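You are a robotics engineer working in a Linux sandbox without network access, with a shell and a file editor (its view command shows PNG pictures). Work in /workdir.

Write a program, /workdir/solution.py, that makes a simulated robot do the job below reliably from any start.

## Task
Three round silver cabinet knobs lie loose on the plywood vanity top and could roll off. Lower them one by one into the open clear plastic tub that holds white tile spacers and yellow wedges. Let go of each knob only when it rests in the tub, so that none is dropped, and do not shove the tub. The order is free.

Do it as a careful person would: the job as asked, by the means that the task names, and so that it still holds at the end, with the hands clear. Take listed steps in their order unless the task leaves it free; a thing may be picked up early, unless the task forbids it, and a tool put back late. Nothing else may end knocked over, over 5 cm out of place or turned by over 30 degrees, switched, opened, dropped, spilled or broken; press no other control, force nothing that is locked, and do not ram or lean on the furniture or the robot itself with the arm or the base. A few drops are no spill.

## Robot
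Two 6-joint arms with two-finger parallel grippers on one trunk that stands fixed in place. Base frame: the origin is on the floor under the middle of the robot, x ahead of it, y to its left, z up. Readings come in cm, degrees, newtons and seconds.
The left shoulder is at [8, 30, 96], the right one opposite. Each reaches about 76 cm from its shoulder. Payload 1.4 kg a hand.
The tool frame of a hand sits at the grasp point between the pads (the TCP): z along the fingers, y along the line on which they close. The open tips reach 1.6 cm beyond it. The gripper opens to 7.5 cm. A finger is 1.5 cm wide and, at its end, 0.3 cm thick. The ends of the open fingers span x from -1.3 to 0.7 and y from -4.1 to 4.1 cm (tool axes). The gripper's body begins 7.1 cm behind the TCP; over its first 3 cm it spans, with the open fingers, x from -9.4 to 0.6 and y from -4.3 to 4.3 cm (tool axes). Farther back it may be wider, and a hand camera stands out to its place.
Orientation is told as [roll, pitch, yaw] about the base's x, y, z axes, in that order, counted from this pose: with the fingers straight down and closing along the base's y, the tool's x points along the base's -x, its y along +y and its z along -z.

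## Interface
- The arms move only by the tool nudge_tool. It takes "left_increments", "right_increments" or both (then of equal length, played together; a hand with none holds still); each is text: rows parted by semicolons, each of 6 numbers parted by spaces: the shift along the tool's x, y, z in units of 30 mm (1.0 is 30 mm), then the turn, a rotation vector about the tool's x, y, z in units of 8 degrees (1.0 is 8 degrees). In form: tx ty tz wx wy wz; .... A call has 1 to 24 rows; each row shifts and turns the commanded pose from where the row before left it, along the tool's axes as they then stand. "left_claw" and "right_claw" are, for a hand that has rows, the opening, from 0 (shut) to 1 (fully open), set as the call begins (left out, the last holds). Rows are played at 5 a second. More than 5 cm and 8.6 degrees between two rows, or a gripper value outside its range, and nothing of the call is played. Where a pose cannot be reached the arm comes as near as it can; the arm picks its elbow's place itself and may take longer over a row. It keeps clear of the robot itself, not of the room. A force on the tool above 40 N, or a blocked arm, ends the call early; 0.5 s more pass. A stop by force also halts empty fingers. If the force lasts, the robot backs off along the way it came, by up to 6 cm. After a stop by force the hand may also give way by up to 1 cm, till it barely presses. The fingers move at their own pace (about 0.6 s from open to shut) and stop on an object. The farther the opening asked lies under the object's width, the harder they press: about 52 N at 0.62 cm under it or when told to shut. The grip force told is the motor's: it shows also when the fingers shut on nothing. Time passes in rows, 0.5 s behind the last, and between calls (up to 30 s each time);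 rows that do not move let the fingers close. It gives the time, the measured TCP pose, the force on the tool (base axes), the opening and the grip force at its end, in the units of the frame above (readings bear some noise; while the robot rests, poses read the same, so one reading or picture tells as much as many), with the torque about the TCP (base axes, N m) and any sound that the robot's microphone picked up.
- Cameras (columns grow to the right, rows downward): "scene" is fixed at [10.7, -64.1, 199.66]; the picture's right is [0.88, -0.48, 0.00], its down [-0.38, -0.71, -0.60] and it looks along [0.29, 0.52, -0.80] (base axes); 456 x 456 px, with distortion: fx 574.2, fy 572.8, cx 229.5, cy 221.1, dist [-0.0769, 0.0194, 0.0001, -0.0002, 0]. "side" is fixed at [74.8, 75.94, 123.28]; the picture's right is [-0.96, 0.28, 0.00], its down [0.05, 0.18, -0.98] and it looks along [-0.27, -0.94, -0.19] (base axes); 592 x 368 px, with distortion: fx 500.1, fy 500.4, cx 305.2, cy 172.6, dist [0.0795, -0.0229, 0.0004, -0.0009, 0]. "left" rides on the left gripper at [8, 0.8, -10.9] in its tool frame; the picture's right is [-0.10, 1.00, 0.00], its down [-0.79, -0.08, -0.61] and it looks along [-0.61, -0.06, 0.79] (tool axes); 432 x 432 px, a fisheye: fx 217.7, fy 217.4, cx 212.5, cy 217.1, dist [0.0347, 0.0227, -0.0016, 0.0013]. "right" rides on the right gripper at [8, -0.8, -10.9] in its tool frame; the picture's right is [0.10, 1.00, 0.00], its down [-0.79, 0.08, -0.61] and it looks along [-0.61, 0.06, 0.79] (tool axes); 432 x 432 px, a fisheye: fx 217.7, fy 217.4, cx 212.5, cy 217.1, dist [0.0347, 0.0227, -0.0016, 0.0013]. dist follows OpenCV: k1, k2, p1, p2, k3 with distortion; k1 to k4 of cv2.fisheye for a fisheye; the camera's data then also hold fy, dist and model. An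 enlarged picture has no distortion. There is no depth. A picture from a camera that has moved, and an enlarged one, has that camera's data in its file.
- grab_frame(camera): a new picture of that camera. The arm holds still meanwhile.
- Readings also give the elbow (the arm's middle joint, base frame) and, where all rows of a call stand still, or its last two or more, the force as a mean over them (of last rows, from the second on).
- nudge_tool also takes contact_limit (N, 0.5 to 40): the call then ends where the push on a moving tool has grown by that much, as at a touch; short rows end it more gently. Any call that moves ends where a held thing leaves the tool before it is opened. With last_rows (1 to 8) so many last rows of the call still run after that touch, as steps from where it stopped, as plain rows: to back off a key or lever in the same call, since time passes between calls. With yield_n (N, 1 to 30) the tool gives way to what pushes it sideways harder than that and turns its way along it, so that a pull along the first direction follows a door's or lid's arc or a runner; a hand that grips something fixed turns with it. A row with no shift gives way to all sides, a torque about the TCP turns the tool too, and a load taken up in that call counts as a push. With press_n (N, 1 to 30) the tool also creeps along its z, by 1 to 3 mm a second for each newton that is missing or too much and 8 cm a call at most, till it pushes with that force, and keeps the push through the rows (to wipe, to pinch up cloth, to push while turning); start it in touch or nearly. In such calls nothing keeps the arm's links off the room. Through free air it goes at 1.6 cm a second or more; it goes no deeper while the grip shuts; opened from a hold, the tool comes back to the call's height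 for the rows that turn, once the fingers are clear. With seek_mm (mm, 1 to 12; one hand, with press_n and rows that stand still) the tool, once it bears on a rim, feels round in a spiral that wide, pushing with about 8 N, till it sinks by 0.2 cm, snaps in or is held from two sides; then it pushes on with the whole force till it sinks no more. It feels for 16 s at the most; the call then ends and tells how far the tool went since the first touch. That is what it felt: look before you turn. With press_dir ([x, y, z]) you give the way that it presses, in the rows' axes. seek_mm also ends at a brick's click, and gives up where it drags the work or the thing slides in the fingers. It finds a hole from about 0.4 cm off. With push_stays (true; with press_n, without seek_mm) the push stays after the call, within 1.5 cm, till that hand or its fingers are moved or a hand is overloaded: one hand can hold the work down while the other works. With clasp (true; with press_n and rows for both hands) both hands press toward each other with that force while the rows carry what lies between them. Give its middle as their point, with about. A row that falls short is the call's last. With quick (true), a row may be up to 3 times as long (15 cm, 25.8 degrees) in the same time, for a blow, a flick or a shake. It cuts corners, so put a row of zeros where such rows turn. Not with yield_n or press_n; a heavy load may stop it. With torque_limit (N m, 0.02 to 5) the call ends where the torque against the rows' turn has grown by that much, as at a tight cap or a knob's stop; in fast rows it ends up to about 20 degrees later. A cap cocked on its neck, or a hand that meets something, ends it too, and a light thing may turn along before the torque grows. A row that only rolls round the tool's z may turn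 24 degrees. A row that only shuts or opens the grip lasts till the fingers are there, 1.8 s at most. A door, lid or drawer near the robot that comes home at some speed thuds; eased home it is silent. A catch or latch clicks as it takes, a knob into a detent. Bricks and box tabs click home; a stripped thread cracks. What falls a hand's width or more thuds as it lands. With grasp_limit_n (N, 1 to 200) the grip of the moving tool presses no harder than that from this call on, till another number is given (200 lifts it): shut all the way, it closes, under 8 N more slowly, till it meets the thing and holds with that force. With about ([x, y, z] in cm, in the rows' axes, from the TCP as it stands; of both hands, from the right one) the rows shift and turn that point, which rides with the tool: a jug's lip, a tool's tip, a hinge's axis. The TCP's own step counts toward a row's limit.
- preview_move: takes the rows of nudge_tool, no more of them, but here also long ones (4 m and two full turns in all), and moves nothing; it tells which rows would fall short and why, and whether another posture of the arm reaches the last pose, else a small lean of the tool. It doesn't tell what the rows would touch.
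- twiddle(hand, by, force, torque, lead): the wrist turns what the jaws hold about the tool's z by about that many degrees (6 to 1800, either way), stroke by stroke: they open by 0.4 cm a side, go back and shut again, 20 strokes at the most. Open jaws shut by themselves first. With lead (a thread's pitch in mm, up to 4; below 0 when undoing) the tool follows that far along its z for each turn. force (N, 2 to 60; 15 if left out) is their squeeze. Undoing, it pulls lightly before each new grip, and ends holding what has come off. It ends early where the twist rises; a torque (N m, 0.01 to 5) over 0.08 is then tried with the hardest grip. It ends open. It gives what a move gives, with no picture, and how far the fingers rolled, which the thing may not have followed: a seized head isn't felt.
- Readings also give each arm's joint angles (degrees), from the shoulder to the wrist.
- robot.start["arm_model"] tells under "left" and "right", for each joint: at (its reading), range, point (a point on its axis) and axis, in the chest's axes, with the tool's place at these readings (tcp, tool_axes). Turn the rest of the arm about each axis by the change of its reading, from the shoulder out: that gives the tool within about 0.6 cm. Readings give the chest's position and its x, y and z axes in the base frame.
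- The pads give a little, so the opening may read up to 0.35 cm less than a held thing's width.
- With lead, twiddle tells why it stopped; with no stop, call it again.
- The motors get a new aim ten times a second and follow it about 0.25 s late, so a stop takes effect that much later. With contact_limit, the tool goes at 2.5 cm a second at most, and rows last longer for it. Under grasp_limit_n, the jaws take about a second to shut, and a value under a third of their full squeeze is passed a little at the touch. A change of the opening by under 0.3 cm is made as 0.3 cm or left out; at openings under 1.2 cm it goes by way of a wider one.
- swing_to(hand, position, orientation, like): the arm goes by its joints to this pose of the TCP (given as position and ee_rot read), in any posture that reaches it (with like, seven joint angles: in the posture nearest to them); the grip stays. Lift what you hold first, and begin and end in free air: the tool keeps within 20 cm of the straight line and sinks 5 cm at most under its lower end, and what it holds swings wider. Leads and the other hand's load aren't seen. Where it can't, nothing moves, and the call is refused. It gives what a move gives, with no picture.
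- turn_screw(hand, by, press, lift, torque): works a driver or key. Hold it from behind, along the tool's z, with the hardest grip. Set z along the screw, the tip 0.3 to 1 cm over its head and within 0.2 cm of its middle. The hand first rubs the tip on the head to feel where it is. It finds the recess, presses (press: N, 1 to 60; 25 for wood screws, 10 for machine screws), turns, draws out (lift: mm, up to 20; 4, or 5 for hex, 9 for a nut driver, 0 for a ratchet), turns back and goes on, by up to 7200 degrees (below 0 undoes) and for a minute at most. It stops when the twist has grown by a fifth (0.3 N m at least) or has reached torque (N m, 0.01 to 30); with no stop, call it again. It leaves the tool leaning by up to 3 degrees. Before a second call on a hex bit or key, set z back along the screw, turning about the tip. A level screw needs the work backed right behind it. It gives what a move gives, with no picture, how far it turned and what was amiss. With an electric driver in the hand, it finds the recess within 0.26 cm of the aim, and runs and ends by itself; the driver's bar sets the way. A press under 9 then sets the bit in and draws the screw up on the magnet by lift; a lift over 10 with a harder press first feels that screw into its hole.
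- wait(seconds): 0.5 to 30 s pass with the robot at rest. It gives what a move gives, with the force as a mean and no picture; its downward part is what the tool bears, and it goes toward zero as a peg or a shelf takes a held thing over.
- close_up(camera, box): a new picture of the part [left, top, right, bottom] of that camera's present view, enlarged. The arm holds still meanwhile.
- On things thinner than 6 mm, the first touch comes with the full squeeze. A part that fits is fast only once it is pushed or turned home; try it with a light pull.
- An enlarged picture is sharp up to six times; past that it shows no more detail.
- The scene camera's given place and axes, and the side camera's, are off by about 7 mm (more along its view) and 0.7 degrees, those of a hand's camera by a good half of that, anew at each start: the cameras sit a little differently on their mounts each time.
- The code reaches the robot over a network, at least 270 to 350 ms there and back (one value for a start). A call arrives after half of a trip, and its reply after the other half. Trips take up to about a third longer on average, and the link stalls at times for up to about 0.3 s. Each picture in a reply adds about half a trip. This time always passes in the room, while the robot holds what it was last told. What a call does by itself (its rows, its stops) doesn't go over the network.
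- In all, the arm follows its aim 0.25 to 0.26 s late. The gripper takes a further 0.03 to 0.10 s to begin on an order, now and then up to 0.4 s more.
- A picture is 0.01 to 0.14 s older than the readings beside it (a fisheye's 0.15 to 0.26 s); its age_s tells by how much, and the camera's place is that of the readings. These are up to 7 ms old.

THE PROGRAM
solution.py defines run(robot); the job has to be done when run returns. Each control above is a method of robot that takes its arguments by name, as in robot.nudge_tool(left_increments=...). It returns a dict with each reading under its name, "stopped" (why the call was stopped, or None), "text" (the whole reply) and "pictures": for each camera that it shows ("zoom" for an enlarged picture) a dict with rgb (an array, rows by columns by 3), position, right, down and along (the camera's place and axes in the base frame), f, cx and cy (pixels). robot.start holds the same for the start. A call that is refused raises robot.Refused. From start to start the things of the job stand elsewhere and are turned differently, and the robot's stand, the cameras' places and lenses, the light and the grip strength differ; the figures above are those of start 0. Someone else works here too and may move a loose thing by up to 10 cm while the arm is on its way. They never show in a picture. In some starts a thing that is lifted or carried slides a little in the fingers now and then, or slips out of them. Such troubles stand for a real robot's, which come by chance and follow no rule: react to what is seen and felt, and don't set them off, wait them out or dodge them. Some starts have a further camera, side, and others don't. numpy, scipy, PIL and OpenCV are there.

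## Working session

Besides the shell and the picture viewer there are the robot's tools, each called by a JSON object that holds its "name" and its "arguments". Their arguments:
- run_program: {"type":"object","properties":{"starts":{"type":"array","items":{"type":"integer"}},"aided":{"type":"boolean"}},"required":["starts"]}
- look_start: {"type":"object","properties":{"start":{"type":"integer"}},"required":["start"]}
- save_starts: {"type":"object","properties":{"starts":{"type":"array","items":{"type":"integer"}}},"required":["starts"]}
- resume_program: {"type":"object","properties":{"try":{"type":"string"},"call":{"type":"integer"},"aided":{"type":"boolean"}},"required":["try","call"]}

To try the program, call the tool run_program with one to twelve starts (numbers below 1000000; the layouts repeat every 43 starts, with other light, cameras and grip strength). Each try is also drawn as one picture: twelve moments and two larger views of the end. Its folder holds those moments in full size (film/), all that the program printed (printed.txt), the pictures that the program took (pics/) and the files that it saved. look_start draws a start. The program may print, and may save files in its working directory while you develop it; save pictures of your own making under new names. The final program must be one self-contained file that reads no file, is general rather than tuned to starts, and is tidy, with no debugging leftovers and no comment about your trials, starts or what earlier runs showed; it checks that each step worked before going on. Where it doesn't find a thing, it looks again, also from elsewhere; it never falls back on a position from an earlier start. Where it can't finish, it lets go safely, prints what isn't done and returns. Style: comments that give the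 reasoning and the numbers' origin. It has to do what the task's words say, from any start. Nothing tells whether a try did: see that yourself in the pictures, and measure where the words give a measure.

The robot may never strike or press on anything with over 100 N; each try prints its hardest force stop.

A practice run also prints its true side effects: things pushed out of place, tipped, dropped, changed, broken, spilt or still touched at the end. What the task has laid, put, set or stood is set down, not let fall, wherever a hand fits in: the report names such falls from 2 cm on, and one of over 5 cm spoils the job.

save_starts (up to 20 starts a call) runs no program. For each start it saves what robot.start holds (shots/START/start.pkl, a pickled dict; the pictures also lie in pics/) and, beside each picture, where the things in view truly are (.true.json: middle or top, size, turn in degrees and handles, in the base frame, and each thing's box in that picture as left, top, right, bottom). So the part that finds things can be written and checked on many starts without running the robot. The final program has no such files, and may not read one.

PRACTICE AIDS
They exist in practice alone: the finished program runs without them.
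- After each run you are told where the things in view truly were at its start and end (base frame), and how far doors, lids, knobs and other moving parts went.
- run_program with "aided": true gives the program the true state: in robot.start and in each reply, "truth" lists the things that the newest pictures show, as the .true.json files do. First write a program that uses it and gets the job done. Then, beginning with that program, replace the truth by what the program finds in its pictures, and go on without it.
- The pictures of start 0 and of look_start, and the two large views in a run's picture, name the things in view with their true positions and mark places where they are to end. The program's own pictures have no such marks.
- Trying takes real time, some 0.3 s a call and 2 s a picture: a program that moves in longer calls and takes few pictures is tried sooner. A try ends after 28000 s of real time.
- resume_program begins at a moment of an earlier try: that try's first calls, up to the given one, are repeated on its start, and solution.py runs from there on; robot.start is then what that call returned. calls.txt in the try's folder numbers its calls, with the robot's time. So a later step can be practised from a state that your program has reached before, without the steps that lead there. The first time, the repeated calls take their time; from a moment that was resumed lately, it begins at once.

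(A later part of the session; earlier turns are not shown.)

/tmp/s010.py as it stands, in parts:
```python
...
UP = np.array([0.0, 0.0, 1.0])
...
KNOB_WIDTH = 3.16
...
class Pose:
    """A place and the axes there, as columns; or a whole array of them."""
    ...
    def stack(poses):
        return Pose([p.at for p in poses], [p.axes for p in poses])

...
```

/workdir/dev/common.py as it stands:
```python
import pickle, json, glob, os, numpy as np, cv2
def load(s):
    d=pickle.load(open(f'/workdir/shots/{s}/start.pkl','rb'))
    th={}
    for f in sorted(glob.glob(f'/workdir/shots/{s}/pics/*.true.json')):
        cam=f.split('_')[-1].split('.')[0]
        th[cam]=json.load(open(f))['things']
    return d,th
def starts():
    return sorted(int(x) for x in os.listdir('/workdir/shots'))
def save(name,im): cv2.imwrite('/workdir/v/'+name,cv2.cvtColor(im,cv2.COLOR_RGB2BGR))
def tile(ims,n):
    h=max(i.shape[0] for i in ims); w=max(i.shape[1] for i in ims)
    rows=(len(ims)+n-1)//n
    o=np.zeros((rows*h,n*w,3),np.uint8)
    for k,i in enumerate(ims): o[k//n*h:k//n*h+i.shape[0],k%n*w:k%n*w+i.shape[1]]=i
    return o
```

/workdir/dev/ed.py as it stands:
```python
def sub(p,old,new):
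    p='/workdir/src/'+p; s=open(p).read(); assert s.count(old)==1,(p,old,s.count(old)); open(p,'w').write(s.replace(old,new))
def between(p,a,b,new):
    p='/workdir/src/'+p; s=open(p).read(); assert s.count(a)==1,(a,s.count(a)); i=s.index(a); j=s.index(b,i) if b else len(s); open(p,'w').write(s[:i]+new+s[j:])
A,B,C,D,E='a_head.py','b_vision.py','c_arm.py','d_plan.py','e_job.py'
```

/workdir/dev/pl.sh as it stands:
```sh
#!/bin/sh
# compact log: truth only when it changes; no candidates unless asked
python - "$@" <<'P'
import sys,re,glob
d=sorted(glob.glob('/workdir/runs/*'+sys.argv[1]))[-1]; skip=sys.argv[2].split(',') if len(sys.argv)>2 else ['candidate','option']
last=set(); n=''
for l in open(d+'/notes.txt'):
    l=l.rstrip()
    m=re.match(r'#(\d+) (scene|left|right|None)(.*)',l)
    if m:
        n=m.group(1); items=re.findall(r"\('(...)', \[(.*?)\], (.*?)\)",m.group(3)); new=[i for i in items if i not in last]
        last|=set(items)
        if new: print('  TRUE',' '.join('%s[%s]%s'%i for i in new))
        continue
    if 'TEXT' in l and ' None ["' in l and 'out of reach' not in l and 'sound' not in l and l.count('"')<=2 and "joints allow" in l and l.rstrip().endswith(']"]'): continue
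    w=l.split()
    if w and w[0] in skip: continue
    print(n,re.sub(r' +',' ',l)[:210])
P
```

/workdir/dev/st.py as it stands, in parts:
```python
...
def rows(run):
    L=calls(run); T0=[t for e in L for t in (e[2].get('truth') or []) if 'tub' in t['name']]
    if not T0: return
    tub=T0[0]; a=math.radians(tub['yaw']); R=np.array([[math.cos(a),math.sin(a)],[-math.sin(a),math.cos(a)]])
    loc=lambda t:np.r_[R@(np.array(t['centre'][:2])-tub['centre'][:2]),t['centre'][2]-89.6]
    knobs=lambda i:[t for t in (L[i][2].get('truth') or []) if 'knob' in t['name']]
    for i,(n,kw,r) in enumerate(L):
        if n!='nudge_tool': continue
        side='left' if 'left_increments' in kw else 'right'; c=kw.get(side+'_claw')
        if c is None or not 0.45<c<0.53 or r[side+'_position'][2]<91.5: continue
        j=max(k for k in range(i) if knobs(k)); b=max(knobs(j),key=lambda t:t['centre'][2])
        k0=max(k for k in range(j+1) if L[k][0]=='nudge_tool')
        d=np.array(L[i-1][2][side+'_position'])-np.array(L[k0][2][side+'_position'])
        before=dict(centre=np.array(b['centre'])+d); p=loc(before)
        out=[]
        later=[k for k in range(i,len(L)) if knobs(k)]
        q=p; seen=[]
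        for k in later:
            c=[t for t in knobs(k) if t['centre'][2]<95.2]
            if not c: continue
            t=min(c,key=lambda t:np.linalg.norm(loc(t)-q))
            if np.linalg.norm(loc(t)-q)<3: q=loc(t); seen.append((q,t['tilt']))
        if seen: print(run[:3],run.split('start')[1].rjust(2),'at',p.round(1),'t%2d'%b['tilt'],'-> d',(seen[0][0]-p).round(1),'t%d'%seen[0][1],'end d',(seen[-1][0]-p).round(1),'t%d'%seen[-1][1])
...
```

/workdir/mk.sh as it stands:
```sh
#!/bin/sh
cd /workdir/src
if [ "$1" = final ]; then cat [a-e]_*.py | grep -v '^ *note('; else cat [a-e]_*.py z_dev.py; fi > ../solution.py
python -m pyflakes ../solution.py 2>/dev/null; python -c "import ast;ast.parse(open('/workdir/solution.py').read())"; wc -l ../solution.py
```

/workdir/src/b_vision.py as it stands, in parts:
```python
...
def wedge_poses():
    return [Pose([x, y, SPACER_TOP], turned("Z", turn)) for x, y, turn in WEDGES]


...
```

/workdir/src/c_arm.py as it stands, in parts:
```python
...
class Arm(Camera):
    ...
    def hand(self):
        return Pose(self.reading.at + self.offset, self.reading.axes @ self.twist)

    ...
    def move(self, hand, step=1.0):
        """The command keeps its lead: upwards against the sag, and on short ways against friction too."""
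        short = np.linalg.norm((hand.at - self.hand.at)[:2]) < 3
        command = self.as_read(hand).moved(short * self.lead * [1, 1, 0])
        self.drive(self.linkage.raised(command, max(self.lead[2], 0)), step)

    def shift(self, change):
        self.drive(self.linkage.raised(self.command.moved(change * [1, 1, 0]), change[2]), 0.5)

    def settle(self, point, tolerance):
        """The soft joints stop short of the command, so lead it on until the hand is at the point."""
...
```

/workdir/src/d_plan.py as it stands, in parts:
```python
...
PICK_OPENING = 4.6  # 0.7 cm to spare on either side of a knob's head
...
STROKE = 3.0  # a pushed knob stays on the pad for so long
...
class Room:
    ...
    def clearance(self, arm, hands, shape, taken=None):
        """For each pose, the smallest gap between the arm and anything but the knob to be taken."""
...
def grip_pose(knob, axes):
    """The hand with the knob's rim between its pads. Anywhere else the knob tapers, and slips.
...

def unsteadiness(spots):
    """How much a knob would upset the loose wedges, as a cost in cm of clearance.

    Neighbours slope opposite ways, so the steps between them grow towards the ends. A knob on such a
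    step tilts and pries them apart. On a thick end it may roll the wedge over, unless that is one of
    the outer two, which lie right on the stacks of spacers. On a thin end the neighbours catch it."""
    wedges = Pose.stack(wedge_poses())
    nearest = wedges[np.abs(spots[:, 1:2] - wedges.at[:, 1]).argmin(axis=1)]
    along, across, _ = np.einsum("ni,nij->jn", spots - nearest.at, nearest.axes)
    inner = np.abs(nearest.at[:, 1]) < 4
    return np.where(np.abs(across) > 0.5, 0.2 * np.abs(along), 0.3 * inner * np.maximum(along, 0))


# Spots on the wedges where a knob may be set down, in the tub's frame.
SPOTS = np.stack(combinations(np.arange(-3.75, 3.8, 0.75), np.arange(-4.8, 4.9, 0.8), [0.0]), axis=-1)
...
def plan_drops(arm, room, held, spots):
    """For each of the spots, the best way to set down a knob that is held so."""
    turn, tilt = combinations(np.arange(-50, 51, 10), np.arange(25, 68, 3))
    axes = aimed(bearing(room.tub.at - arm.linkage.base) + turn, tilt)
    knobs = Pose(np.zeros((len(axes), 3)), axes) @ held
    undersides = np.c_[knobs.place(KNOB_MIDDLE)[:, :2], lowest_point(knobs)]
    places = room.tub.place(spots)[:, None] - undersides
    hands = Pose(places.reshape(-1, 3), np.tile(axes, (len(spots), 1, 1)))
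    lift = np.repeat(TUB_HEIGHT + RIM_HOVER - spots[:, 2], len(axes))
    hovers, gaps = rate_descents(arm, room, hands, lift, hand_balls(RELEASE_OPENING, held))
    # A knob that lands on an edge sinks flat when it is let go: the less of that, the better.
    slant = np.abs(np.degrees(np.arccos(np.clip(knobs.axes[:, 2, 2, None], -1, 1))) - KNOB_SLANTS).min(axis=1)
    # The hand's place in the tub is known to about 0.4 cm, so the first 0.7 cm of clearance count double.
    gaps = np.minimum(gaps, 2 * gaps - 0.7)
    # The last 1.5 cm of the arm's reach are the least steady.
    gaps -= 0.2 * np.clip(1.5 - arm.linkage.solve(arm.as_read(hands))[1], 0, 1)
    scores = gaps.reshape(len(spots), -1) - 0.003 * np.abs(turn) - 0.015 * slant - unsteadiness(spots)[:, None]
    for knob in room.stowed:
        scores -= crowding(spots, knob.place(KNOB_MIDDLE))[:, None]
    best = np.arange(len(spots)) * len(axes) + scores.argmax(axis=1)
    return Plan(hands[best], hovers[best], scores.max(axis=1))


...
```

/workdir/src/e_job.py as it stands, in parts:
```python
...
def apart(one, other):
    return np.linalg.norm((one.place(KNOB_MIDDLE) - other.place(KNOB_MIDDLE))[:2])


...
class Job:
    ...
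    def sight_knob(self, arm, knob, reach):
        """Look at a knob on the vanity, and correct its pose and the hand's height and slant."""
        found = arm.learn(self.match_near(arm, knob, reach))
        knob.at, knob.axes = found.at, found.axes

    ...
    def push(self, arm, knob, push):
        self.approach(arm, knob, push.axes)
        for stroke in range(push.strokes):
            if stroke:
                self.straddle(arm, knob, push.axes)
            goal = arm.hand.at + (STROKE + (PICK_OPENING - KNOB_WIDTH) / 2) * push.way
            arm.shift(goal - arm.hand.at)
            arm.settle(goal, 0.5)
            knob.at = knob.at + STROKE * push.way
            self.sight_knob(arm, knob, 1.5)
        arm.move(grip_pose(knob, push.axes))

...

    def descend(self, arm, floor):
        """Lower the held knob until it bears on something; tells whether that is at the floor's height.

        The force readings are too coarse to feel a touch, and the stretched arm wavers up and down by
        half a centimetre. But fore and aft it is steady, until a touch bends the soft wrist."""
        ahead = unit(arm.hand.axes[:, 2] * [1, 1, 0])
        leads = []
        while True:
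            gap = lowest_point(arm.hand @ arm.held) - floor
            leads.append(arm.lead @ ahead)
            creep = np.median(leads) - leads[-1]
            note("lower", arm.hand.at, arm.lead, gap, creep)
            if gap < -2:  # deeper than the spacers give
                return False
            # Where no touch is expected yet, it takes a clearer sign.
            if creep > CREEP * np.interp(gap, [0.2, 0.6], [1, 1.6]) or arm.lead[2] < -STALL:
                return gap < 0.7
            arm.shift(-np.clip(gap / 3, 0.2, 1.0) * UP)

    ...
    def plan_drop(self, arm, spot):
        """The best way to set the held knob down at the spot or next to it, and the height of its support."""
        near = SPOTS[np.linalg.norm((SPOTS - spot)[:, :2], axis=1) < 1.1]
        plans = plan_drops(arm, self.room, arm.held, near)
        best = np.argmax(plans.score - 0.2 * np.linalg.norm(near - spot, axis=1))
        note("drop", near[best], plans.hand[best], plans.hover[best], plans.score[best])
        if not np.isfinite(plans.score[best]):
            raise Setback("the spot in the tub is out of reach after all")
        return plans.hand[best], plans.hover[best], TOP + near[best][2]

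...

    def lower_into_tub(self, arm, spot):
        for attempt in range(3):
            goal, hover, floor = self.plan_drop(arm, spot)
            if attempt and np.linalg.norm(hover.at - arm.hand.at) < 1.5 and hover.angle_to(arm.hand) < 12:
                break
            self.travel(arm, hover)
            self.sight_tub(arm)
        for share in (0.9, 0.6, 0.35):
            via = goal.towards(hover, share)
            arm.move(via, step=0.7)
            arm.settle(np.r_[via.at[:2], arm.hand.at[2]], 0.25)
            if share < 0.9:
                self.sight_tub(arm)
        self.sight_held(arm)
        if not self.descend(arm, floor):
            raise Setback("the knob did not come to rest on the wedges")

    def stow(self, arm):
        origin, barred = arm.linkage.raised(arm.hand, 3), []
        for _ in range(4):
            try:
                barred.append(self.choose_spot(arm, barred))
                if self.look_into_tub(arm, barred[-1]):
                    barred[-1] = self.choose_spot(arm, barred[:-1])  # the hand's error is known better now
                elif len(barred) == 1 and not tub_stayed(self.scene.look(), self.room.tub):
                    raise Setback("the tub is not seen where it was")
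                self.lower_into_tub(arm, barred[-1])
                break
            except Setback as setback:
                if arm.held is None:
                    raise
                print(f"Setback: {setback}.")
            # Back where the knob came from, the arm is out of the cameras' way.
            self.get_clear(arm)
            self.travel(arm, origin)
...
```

```bash
cd /workdir/dev; sed -i "s/d=np.array(L\[i-1\]\[2\]\[side+'_position'\])/i1=max(k for k in range(i) if L[k][0]=='nudge_tool'); d=np.array(L[i1][2][side+'_position'])/" st.py; python st.py 007 010 015 018 020
```

```text
010  1 at [1.5 2.3 4.1] t21 -> d [ 0.5  0.4 -0.4] t7 end d [ 1.1  1.6 -0.7] t30
010  1 at [-0.7 -0.5  4.2] t 5 -> d [-0.3  0.6 -0.4] t7 end d [-0.3  0.6 -0.4] t7
010  1 at [-2.   2.8  4.3] t17 -> d [ 0.   0.1 -0.2] t7 end d [ 0.1  0.1 -0.2] t7
010  2 at [2.4 0.5 4.3] t 4 -> d [ 0.2  0.7 -0.2] t25 end d [ 0.6  1.2 -0.3] t27
010  2 at [2.6 1.2 4.1] t24 -> d [ 0.4  0.5 -0.1] t27 end d [ 0.4  0.5 -0.1] t27
010  4 at [ 0.2 -0.9  4.2] t13 -> d [-0.1 -0.1 -0.1] t2 end d [-0.1 -0.1 -0.1] t2
010  4 at [-0.5  3.3  4.2] t 8 -> d [-0.1  0.1 -0.1] t4 end d [ 0.   0.1 -0.2] t3
010  4 at [3.5 3.1 4.3] t17 -> d [ 0.7 -0.3 -0.4] t37 end d [ 1.5 -0.  -0.8] t40
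015 13 at [2.8 0.1 4.9] t20 -> d [ 0.1  0.  -0.6] t7 end d [ 0.1  0.  -0.6] t7
015 13 at [-1.9  2.6  4.5] t17 -> d [ 0.1  0.6 -0.4] t12 end d [ 0.2  0.7 -0.4] t13
015 13 at [2.9 0.2 4.3] t 6 -> d [0. 0. 0.] t7 end d [0. 0. 0.] t7
015 19 at [2.2 2.4 4. ] t 6 -> d [ 0.1  0.1 -0.4] t11 end d [ 0.1  0.  -0.4] t7
015 19 at [-0.8  0.   4.7] t 7 -> d [-0.2 -0.1 -0.9] t7 end d [-0.2 -0.1 -0.9] t7
015 19 at [-1.5  3.   4.7] t17 -> d [ 0.1  0.1 -0.6] t7 end d [ 0.1  0.1 -0.6] t7
015  2 at [ 0.9 -2.4  4.8] t 2 -> d [ 0.   0.  -0.7] t1 end d [ 0.   0.  -0.7] t1
015  6 at [2.2 3.5 4. ] t19 -> d [0. 0. 0.] t18 end d [-0.2  0.1  0. ] t18
015  6 at [-1.5  2.6  4.4] t20 -> d [ 0.1  0.2 -0.3] t7 end d [ 0.1  0.3 -0.3] t7
015  6 at [1.4 0.1 4.3] t13 -> d [-0.1  0.2 -0.2] t7 end d [-0.1  0.2 -0.2] t7
018  0 at [0.4 0.9 4. ] t12 -> d [ 0.  -0.1 -0.2] t12 end d [-1.1 -2.8 -2.1] t14
018  0 at [3.1 3.6 4.1] t18 -> d [ 0.5 -0.4 -0.6] t9 end d [ 1.  -1.4 -0.7] t7
018 16 at [1.7 0.2 4.3] t13 -> d [ 0.1  0.  -0.2] t7 end d [-0.  -1.  -0.3] t7
018 16 at [ 2.5 -3.8  4.5] t20 -> d [ 0.4  0.6 -0.4] t21 end d [ 0.3  0.4 -0.5] t19
018 16 at [3.6 4.7 4.7] t20 -> d [ 0.1  0.  -0.3] t7 end d [ 0.1  0.  -0.3] t7
018  3 at [-1.6 -2.   4.3] t 3 -> d [ 0.1 -0.2 -0.1] t7 end d [-0.1 -0.1 -0.1] t7
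018  3 at [-1.8 -2.   4.2] t 7 -> d [0.1 0.1 0. ] t7 end d [ 0.1 -0.   0. ] t7
018  3 at [-0.3  0.9  4.2] t11 -> d [ 0.   0.1 -0.1] t1 end d [-0.1  0.3 -0.1] t2
018  5 at [-1.3  0.1  4.1] t11 -> d [-0.6 -0.2 -0.4] t7 end d [-0.6 -0.6 -0.4] t7
018  5 at [ 2.2 -0.3  4.6] t20 -> d [-0.3 -0.2 -0.4] t7 end d [-0.  -0.3 -0.4] t7
018  5 at [-2.6  4.2  4.2] t14 -> d [-0.2  0.6 -0.2] t23 end d [ 0.3  0.3 -0.2] t15
020  0 at [-1.6  3.7  4.5] t20 -> d [ 0.1  1.4 -0.7] t7 end d [-0.   1.5 -0.7] t7
020  0 at [2.  2.4 4. ] t12 -> d [ 1.1  1.2 -1.2] t28 end d [ 1.1  1.1 -1.2] t34
020  0 at [-0.7  0.1  4.1] t 9 -> d [-0.1  0.4 -0.7] t30 end d [-0.1  0.4 -0.7] t30
020 14 at [ 2.7 -2.4  4.3] t 5 -> d [ 0.1  0.  -0.6] t7 end d [ 0.2  0.  -0.7] t7
020 14 at [0.8 1.2 4.1] t 3 -> d [-0.1 -0.  -0.1] t3 end d [-0.1 -0.  -0.2] t7
020 14 at [3.7 2.4 4.3] t 3 -> d [ 1.2  0.8 -1.6] t26 end d [ 1.2  0.8 -1.6] t26
020 16 at [ 1.8 -1.   4.2] t 9 -> d [ 0.4 -0.3 -0.1] t17 end d [ 0.1  0.2 -2.2] t83
020 16 at [ 4.3 -3.8  5.5] t25 -> d [ 0.3  0.2 -2.2] t12 end d [ 0.4 -0.2 -2.2] t14
020 16 at [4.4 1.9 4.6] t18 -> d [ 0.1  0.  -0.2] t7 end d [ 0.1  0.  -0.2] t7
020  7 at [-3.1 -0.   4.4] t14 -> d [-0.4  0.4 -1.1] t13 end d [-0.5  0.  -1.1] t14
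020  7 at [-1.8  3.2  4.2] t11 -> d [ 0.1 -0.  -0.1] t7 end d [ 0.1 -0.  -0.1] t7
020  7 at [-1.4 -1.9  4.2] t 2 -> d [ 0.   0.1 -0.1] t7 end d [ 0.   0.1 -0.1] t7
```

```bash
cd /workdir; dev/pl.sh 020_start16 candidate,option,via,sight,lower,rim,shut,box,look,stayed,mount | cut -c1-190 | grep -v "TRUE" | head -70; dev/pl.sh 020_start14 candidate,option,via,lower,rim,shut,box,look,stayed,mount,tub,drop,held,learnt | cut -c1-150 | grep -B6 -A1 Setback
```

```text
11  tub scene <[66.1 -5.64 89.6 ] yaw-16 ax[ 0. -0.]> 0.67
14  ways <[53.62 -4.07 89.6 ] yaw0 ax[0. 0.]> [('left', None, -1.15), ('right', None, 0.45), ('left', 1, 0.25), ('right', 1, -1.36)]
14  ways <[ 49.17 -12.42 89.6 ] yaw0 ax[0. 0.]> [('left', None, -1.16), ('right', None, 0.43), ('left', 1, -0.19), ('right', 1, -1.4)]
14  ways <[51.73 23.6 89.6 ] yaw0 ax[0. 0.]> [('left', None, -1.15), ('right', None, -inf), ('left', 4, 0.23), ('right', 0, -inf)]
14  task <[53.62 -4.07 89.6 ] yaw0 ax[0. 0.]> right None [ 0.75 -0.8 3.03] 0 64.96
14  task <[ 49.17 -12.42 89.6 ] yaw0 ax[0. 0.]> right None [3. 2.4 3.14] 0 68.69
14  task <[51.73 23.6 89.6 ] yaw0 ax[0. 0.]> left 4 [ 3.75 -2.4 3.26] 0 74.13
14  pick left <[51.43 23.6 89.6 ] h0 t15.0> 2.50
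18  learnt [0.24 2.58 0.45] [ 0.39 -1.19 -0.13]
19  pick left <[51.49 23.58 89.6 ] h0 t15.0> 2.50
68  tub scene <[66.1 -5.64 89.6 ] yaw-16 ax[ 0. -0.]> 0.67
71  ways <[53.63 -4.07 89.6 ] yaw0 ax[0. 0.]> [('left', None, -inf), ('right', None, 0.86)]
71  ways <[51.46 13.05 89.6 ] yaw-0 ax[ 0. -0.]> [('left', None, -inf), ('right', None, 0.88)]
71  ways <[ 49.17 -12.42 89.6 ] yaw0 ax[0. 0.]> [('left', None, -inf), ('right', None, 0.84)]
71  task <[53.63 -4.07 89.6 ] yaw0 ax[0. 0.]> right None [3. 2.4 3.14] 0 68.69
71  task <[51.46 13.05 89.6 ] yaw-0 ax[ 0. -0.]> right None [ 0.75 -0.8 3.03] 0 64.96
71  task <[ 49.17 -12.42 89.6 ] yaw0 ax[0. 0.]> right None [ 3.75 -2.4 3.26] 0 66.48
71  pick right <[53.56 -4.06 89.6 ] h-9 t40.0> 2.31
75  learnt [-0.22 1.38 0.04] [ 1.68 -0.08 -1.71]
76  pick right <[53.57 -4.14 89.6 ] h-9 t40.0> 2.31
88  held [-0.27 0.01 -0.08] 0.20 0.37 2.93
88  ways <[51.46 13.05 89.6 ] yaw-0 ax[ 0. -0.]> [('left', None, -inf), ('right', None, 0.77)]
88  ways <[ 49.17 -12.42 89.6 ] yaw0 ax[0. 0.]> [('left', None, -inf), ('right', None, 0.73)]
88  drop [ 1.5 -0.8 3.12] <[67.33 -6.82 93.14] h-8 t52.0> <[ 67.22 -6.87 100.81] h-5 t57.8> 0.59
93  held [-0.24 -0. -0.11] 0.28 0.37 2.91
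94  tub sight <[66.54 -5.84 89.74] yaw-14 ax[ 1.1 -0. ]> 0.49 <[66.1 -5.64 89.6 ] yaw-16 ax[ 0. -0.]> <[ 59.14 -6.21 100.38] h-5 t57.1> 1.50
94  learnt [-0.82 1.59 -0.13] [ 2.39 -0.63 -2.46]
94  ways <[51.46 13.05 89.6 ] yaw-0 ax[ 0. -0.]> [('left', None, -inf), ('right', None, 0.63)]
94  ways <[ 49.17 -12.42 89.6 ] yaw0 ax[0. 0.]> [('left', None, -inf), ('right', None, 0.59), ('left', 0, -inf), ('right', 1, -inf)]
94  drop [ 1.5 -0.8 3.12] <[67.45 -6.79 93.2 ] h-8 t55.0> <[ 67.33 -6.84 100.87] h-6 t60.8> 0.41
97  tub sight <[65.91 -6.07 89.59] yaw-14 ax[-0.3 0.7]> 0.57 <[66.1 -5.64 89.6 ] yaw-14 ax[ 0. -0.]> <[ 67.31 -6.83 101.12] h-6 t61.1> 0.89
97  learnt [-0.58 1.91 -0.14] [ 2.17 -0.32 -2.02]
97  drop [ 1.5 -0.8 3.12] <[67.41 -6.78 93.14] h-8 t52.0> <[ 67.3 -6.83 100.81] h-5 t57.8> 0.61
100  tub sight <[66.1 -5.51 89.63] yaw-14 ax[-0.3 -0.3]> 0.49 <[66.1 -5.64 89.6 ] yaw-14 ax[ 0. -0.]> <[67.27 -6.97 96.91] h-7 t54.5> 0.00
100  learnt [-0.55 1.81 -0.16] [ 2.33 -0.12 -2.22]
102  tub sight <[66.06 -5.54 89.53] yaw-14 ax[-0. -0.1]> 0.48 <[66.1 -5.64 89.6 ] yaw-14 ax[ 0. -0.]> <[67.44 -6.88 96.91] h-7 t54.7> 0.00
102  learnt [-0.5 1.72 -0.09] [ 2.37 -0.11 -2.28]
103  held [-0.19 -0.02 -0.16] 0.15 0.30 2.90
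121  stowed <[67.67 -6.94 92.68] yaw1 ax[-11.4 1.8]> <[67.71 -8.03 94.05] h60 t70.8> 0.21
127  tub scene <[66.16 -5.62 89.6 ] yaw-15 ax[ 0. -0.]> 0.50
129  ways <[51.46 13.05 89.6 ] yaw-0 ax[ 0. -0.]> [('left', None, -inf), ('right', None, 0.14), ('left', 1, -0.07), ('right', 1, -inf)]
129  ways <[ 49.17 -12.42 89.6 ] yaw0 ax[0. 0.]> [('left', None, -inf), ('right', None, 0.1), ('left', 0, -inf), ('right', 1, -inf)]
129  task <[51.46 13.05 89.6 ] yaw-0 ax[ 0. -0.]> right None [ 3.75 -4. 3.26] 0 65.78
129  task <[ 49.17 -12.42 89.6 ] yaw0 ax[0. 0.]> right None [3.75 2.4 3.23] 0 69.29
129  pick right <[ 49.14 -12.36 89.6 ] h-60 t40.0> 2.09
133  learnt [-0.03 1.29 0.51] [ 1.16 -1.8 -1.67]
134  pick right <[ 49.26 -12.48 89.6 ] h-61 t40.0> 2.09
148  held [-0.3 0. -0.06] 0.26 0.42 3.02
148  ways <[51.46 13.05 89.6 ] yaw-0 ax[ 0. -0.]> [('left', None, -inf), ('right', None, -0.02), ('left', 1, -0.23), ('right', 1, -inf)]
148  drop [ 3.75 -4. 3.26] <[ 68.91 -10.47 93.48] h-28 t64.0> <[ 68.78 -10.54 101.02] h-25 t68.0> -1.08
151  held [-0.31 0.01 -0.04] 0.34 0.43 3.02
152  tub sight <[66.99 -5.98 90.09] yaw-14 ax[-0.3 -0.3]> 0.34 <[66.1 -5.64 89.6 ] yaw-14 ax[ 0. -0.]> <[ 61.48 -7.01 101.73] h-25 t68.5> 1.50
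152  learnt [-0.87 1.67 0.19] [ 0.75 -2.6 -1.68]
152  ways <[51.46 13.05 89.6 ] yaw-0 ax[ 0. -0.]> [('left', None, -inf), ('right', None, -0.09), ('left', 1, -0.29), ('right', 1, -inf)]
152  drop [ 3.75 -4. 3.26] <[ 68.87 -10.51 93.53] h-28 t67.0> <[ 68.74 -10.58 101.07] h-26 t71.0> -1.64
154  tub sight <[66.12 -6.01 89.63] yaw-14 ax[-0.3 -0.7]> 0.15 <[66.1 -5.64 89.6 ] yaw-14 ax[ 0. -0.]> <[ 68.78 -10.55 101.19] h-26 t71.0> 0.90
154  drop [ 3.75 -4. 3.26] <[ 68.87 -10.51 93.53] h-28 t67.0> <[ 68.74 -10.58 101.07] h-26 t71.0> -1.64
157  tub sight <[66.11 -6. 89.6 ] yaw-14 ax[-0.7 -0. ]> 0.39 <[66.1 -5.64 89.6 ] yaw-14 ax[ 0. -0.]> <[ 68.63 -10.62 98.36] h-26 t69.2> 0.90
157  learnt [-0.79 2.03 0.16] [ 0.9 -2.09 -1.94]
159  tub sight <[65.91 -5.61 89.55] yaw-14 ax[-0.7 0.2]> 0.37 <[66.1 -5.64 89.6 ] yaw-14 ax[ 0. -0.]> <[ 68.96 -10.42 96.79] h-27 t68.5> 0.00
159  learnt [-0.52 1.98 0.17] [ 0.98 -1.51 -2.04]
160  held [-0.27 0.01 -0.08] 0.25 0.35 3.02
174  stowed <[ 69.67 -10.52 94.02] h154 t153.7> <[ 69.1 -10.26 95.46] h30 t1.4> 0.15
181  tub scene <[66.18 -5.54 89.6 ] yaw-15 ax[ 0. -0.]> 0.36
182  ways <[51.46 13.05 89.6 ] yaw0 ax[0. 0.]> [('left', None, -inf), ('right', None, 0.01), ('left', 1, -0.2), ('right', 1, -inf)]
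182  task <[51.46 13.05 89.6 ] yaw0 ax[0. 0.]> right None [3.75 2.4 3.23] 0 69.29
182  pick right <[51.41 13. 89.6 ] h43 t40.0> 2.50
186  learnt [ 0.15 1.62 -0.47] [ 1.49 1.15 -2.49]
187  pick right <[51.35 12.91 89.6 ] h43 t40.0> 2.50
200  held [-0.26 0.01 -0.1 ] 0.14 0.38 2.87
19  pick left <[60.13 14.39 89.6 ] h-45 t30.0> 2.50
22  sight left <[60.37 14.5 89.59] yaw-0 ax[-0.2 0.3]> 0.60 <[60.15 14.26 92.06] h-42 t31.7>
28  sight left <[60.37 14.5 89.64] yaw-0 ax[-0.1 0.1]> 0.59 <[60.37 14.74 91.86] h-43 t31.7>
32  sight left <[60.37 14.46 89.48] yaw-0 ax[ 0.1 -0. ]> 0.51 <[60.07 14.73 89.67] h-45 t30.1>
  TRUE cab[60.1, 14.6, 90.9]0
34  sight left <[58.03 12.72 90.58] yaw-0 ax[-0.3 0.1]> 0.23 <[59.21 13.59 89.99] h-39 t31.1>
34 >> Setback: the knob is not where it was.
  TRUE cab[58.9, 13.3, 90.9]0
--
156  pick left <[58.82 12.85 89.6 ] h-45 t25.0> 2.50
160  sight left <[59.13 12.8 89.57] yaw-0 ax[-0.1 0. ]> 0.59 <[58.81 12.82 92.49] h-42 t27.4>
166  sight left <[59.2 12.88 89.65] yaw-0 ax[0. 0.1]> 0.60 <[59. 13.17 91.57] h-42 t26.8>
170  sight left <[59.21 12.81 89.51] yaw-0 ax[ 0.2 -0. ]> 0.53 <[59.06 13.09 89.69] h-44 t24.9>
  TRUE cab[58.8, 13.2, 90.9]0
172  sight left <[56.43 11.78 91.6 ] yaw0 ax[0.2 0.4]> 0.19 <[58.07 11.96 89.94] h-36 t26.4>
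172 >> Setback: the knob is not where it was.
  TRUE cab[57.5, 11.8, 90.9]0
--
186  sight left <[57.58 11.08 89.57] yaw0 ax[ 0. -0.]> 0.58 <[57.91 11.68 95.87] h-38 t31.5>
186  pick left <[57.37 11.29 89.6 ] h-45 t25.0> 2.50
188  sight left <[57.59 11.05 89.63] yaw0 ax[-0.1 -0.1]> 0.57 <[57.58 11.24 93.1 ] h-41 t28.4>
191  sight left <[57.59 11.04 89.54] yaw0 ax[-0. -0.]> 0.59 <[57.42 11.22 91.38] h-42 t26.8>
198  sight left <[57.67 11.13 89.57] yaw0 ax[0.1 0.2]> 0.55 <[57.5 11.32 89.8 ] h-43 t26.4>
200  sight left <[54.89 10.48 91.71] yaw0 ax[-0.1 0.7]> 0.20 <[56.74 10.5 90. ] h-34 t27.4>
200 >> Setback: the knob is not where it was.
  TRUE cab[55.8, 10.0, 90.9]0
```

```bash
cd /workdir/dev; python - <<'E'
from ed import *
between(D,'def unsteadiness(spots):','# Spots on the wedges','''def unsteadiness(spots):
    """How much a knob would upset the loose wedges, as a cost in cm of clearance.

    Neighbours slope opposite ways, so the steps between them grow towards the ends. A knob stands
    flat on a thick end, if it keeps off the edge. Over a thin end it pries the neighbours apart."""
    wedges = Pose.stack(wedge_poses())
    nearest = wedges[np.abs(spots[:, 1:2] - wedges.at[:, 1]).argmin(axis=1)]
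    along, across, _ = np.einsum("ni,nij->jn", spots - nearest.at, nearest.axes)
    return np.where(along < 0, -0.3 * along, 0.12 * along * (np.abs(across) > 0.5))


''')
sub(E,'np.argmax(plans.score - 0.2 * np.linalg.norm(near - spot, axis=1))','np.argmax(plans.score - 0.8 * np.linalg.norm(near - spot, axis=1))')
between(E,'            goal = arm.hand.at + (STROKE','        arm.move(grip_pose(knob, push.axes))','''            arm.settle(arm.hand.at + 0.25 * UP, 0.15)  # or the fingertips would stick on the vanity
            touch = arm.hand.at + (PICK_OPENING - KNOB_WIDTH) / 2 * push.way
            goal = touch + STROKE * push.way
            arm.shift(goal - arm.hand.at)
            arm.settle(goal, 0.5)
            knob.at = knob.at + max((arm.hand.at - touch) @ push.way, 0) * push.way
            self.sight_knob(arm, knob, 1.8)
''')
sub(E,'''    def descend(self, arm, floor):
        """Lower the held knob until it bears on something; tells whether that is at the floor's height.
''','''    def descend(self, arm, floor):
        """Lower the held knob until it bears on something, and tell its height over the floor then.
''')
sub(E,'''            if gap < -2:  # deeper than the spacers give
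                return False
''','''            if gap < -2:  # deeper than the spacers give
                return np.inf
''')
sub(E,'''                return gap < 0.7
''','''                return gap
''')
sub(E,'''        if not self.descend(arm, floor):
''','''        if self.descend(arm, floor) > tolerance:
''')
sub(E,'def lower_into_tub(self, arm, spot):','def lower_into_tub(self, arm, spot, tolerance):')
sub(E,'''        for _ in range(4):
            try:
                barred.append''','''        # The touch comes within 0.4 cm of the expected height, unless the wedges have been shifted.
        for tolerance in (0.4, 0.55, 0.7, 0.85):
            try:
                barred.append''')
sub(E,'self.lower_into_tub(arm, barred[-1])','self.lower_into_tub(arm, barred[-1], tolerance)')
E
time python t8.py 0 1 2 3 4 5 6 7 8 9 10 11 12 13 14 15 16 17 18 19 | cut -c1-150 | awk '/^start/{printf "\n%s ", $0; next} /push/{printf " PUSH"; next} /left over/{printf " %s", $0; next} {sub(/.*\| spot/,""); printf " |%s", $0}' | sed 's/  */ /g; s/clear/c/g; s/wall/w/g; s/ w [0-9.]* [0-9] [0-9]//g'
```

```text
start 0 [66.5 4.9] | [-2.25 2.4 ] h7 t58 0.82 c 1.28 | [2.25 2.4 ] h-23 t55 0.00 c 1.21 | [ 0. -0.8] h-3 t49 -0.00 c 0.53 left over 0 5 s
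start 1 [61.5 0.7] | [-3. 2.4] h19 t55 0.67 c 0.89 | [1.5 2.4] h-8 t52 0.73 c 1.62 | [-0.75 -0.8 ] h2 t46 0.33 c 0.79 left over 0 8 s
start 2 [61.2 5.4] | [-0.75 -0.8 ] h-74 t52 0.73 c 1.40 | [ 2.25 -3.2 ] h-14 t49 0.78 c 1.44 | [3. 0.8] h6 t49 0.69 c 1.27 left over 0 8 s
start 3 [59.2 7.9] | [-2.25 -2.4 ] h-53 t49 1.32 c 1.55 | [-0.75 1.6 ] h-33 t31 1.33 c 1.54 | [ 2.25 -0.8 ] h-3 t43 1.09 c 1.47 left over 0 10 s
start 4 [54.1 -3.4] | [2.25 0.8 ] h-45 t43 1.97 c 2.31 | [-2.25 2.4 ] h49 t37 1.05 c 1.15 | [-0.75 -2.4 ] h29 t25 1.13 c 1.39 left over 0 15 s
start 5 [61. 1.3] | [ 0. -0.] h-18 t43 1.09 c 1.17 | [-3. 2.4] h-38 t49 1.22 c 1.54 | [-3. -2.4] h2 t52 0.81 c 1.17 left over 0 7 s
start 6 [66.4 -0.1] PUSH | [-0.75 -0. ] h16 t55 -0.28 c 0.49 | [-3. 3.2] h26 t64 -0.12 c 0.63 | [1.5 3.2] h6 t64 -0.35 c 0.70 left over 0 10 s
start 7 [65.4 9.4] | [-3. 2.4] h-9 t55 1.33 c 1.58 | [-3. -2.4] h11 t55 0.95 c 1.26 | [ 0. -0.] h1 t46 0.54 c 0.67 left over 0 6 s
start 8 [59.7 6.2] | [ 3. -0.] h34 t55 1.30 c 1.59 | [-2.25 -2.4 ] h-64 t49 1.16 c 1.41 | [-0.75 1.6 ] h-44 t34 1.01 c 1.21 left over 0 9 s
start 9 [63. -2.4] | [ 2.25 -4. ] h-30 t58 -0.12 c 0.67 | [ 3. -0.] h-10 t58 1.02 c 1.34 | [1.5 4. ] h26 t52 0.12 c 0.65 left over 0 9 s
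start 10 [55.8 1.8] | [2.25 0.8 ] h-80 t46 1.20 c 1.83 | [-0.75 -1.6 ] h-20 t31 0.97 c 1.32 | [-2.25 2.4 ] h0 t40 1.17 c 1.30 left over 0 12 s
start 11 [56.5 0.7] | [ 3. -0.] h-70 t46 1.40 c 1.54 | [-2.25 2.4 ] h21 t49 1.24 c 1.37 | [-0.75 -1.6 ] h-0 t34 0.89 c 1.28 left over 0 12 s
start 12 [60.3 1.4] | [-1.5 1.6] h-68 t52 1.10 c 1.46 | [ 1.5 -2.4] h30 t49 0.90 c 1.45 | [-2.25 -3.2 ] h-48 t52 0.81 c 1.40 left over 0 9 s
start 13 [64. -1.2] | [3.75 0.8 ] h-48 t61 0.04 c 0.82 PUSH | [-3. 2.4] h46 t58 0.54 c 0.87 | [ 0. -0.] h36 t49 0.82 c 0.96 left over 0 7 s
start 14 [ 62.8 -15.2] PUSH | [-0.75 -1.6 ] h-5 t34 1.02 c 1.33 | [0.75 3.2 ] h15 t40 0.75 c 1.09 | [ 3. -0.8] h-5 t43 0.90 c 1.37 left over 0 10 s
start 15 [59.7 -0.3] | [-0.75 3.2 ] h9 t49 0.91 c 1.23 | [-0.75 -0.8 ] h1 t43 0.65 c 1.09 | [ 3. -0.] h-69 t55 0.97 c 1.32 left over 0 10 s
start 16 [66. -7.1] PUSH | [0.75 0.8 ] h41 t52 -0.22 c 0.42 | [3. 4.] h11 t58 -0.21 c 0.66 | [ 3.75 -0. ] h-9 t61 -0.54 c 0.76 left over 0 8 s
start 17 [59.9 -7. ] | [-3. 1.6] h-54 t58 0.90 c 1.59 | [ 1.5 -0. ] h43 t40 1.12 c 1.18 | [-2.25 -2.4 ] h23 t43 1.25 c 1.29 left over 0 10 s
start 18 [58.9 2.8] | [ 1.5 -1.6] h42 t46 1.52 c 2.11 | [-2.25 -2.4 ] h-47 t46 1.54 c 1.75 | [-3. 2.4] h-77 t52 1.18 c 1.53 left over 0 10 s
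start 19 [64.3 1.2] | [-2.25 3.2 ] h8 t64 0.01 c 0.73 | [-0.75 -0. ] h-6 t49 0.11 c 0.79 | [3. 0.8] h-26 t52 0.07 c 0.80 left over 0 6 s
real	3m4.263s
user	2m46.369s
sys	0m15.853s
```

```bash
cd /workdir/dev; python - <<'E'
from ed import *
sub(D,'np.arange(25, 68, 3))','np.arange(25, 68, 1.5))')
E
cd ..; ./mk.sh
```

```text
1557 ../solution.py
```

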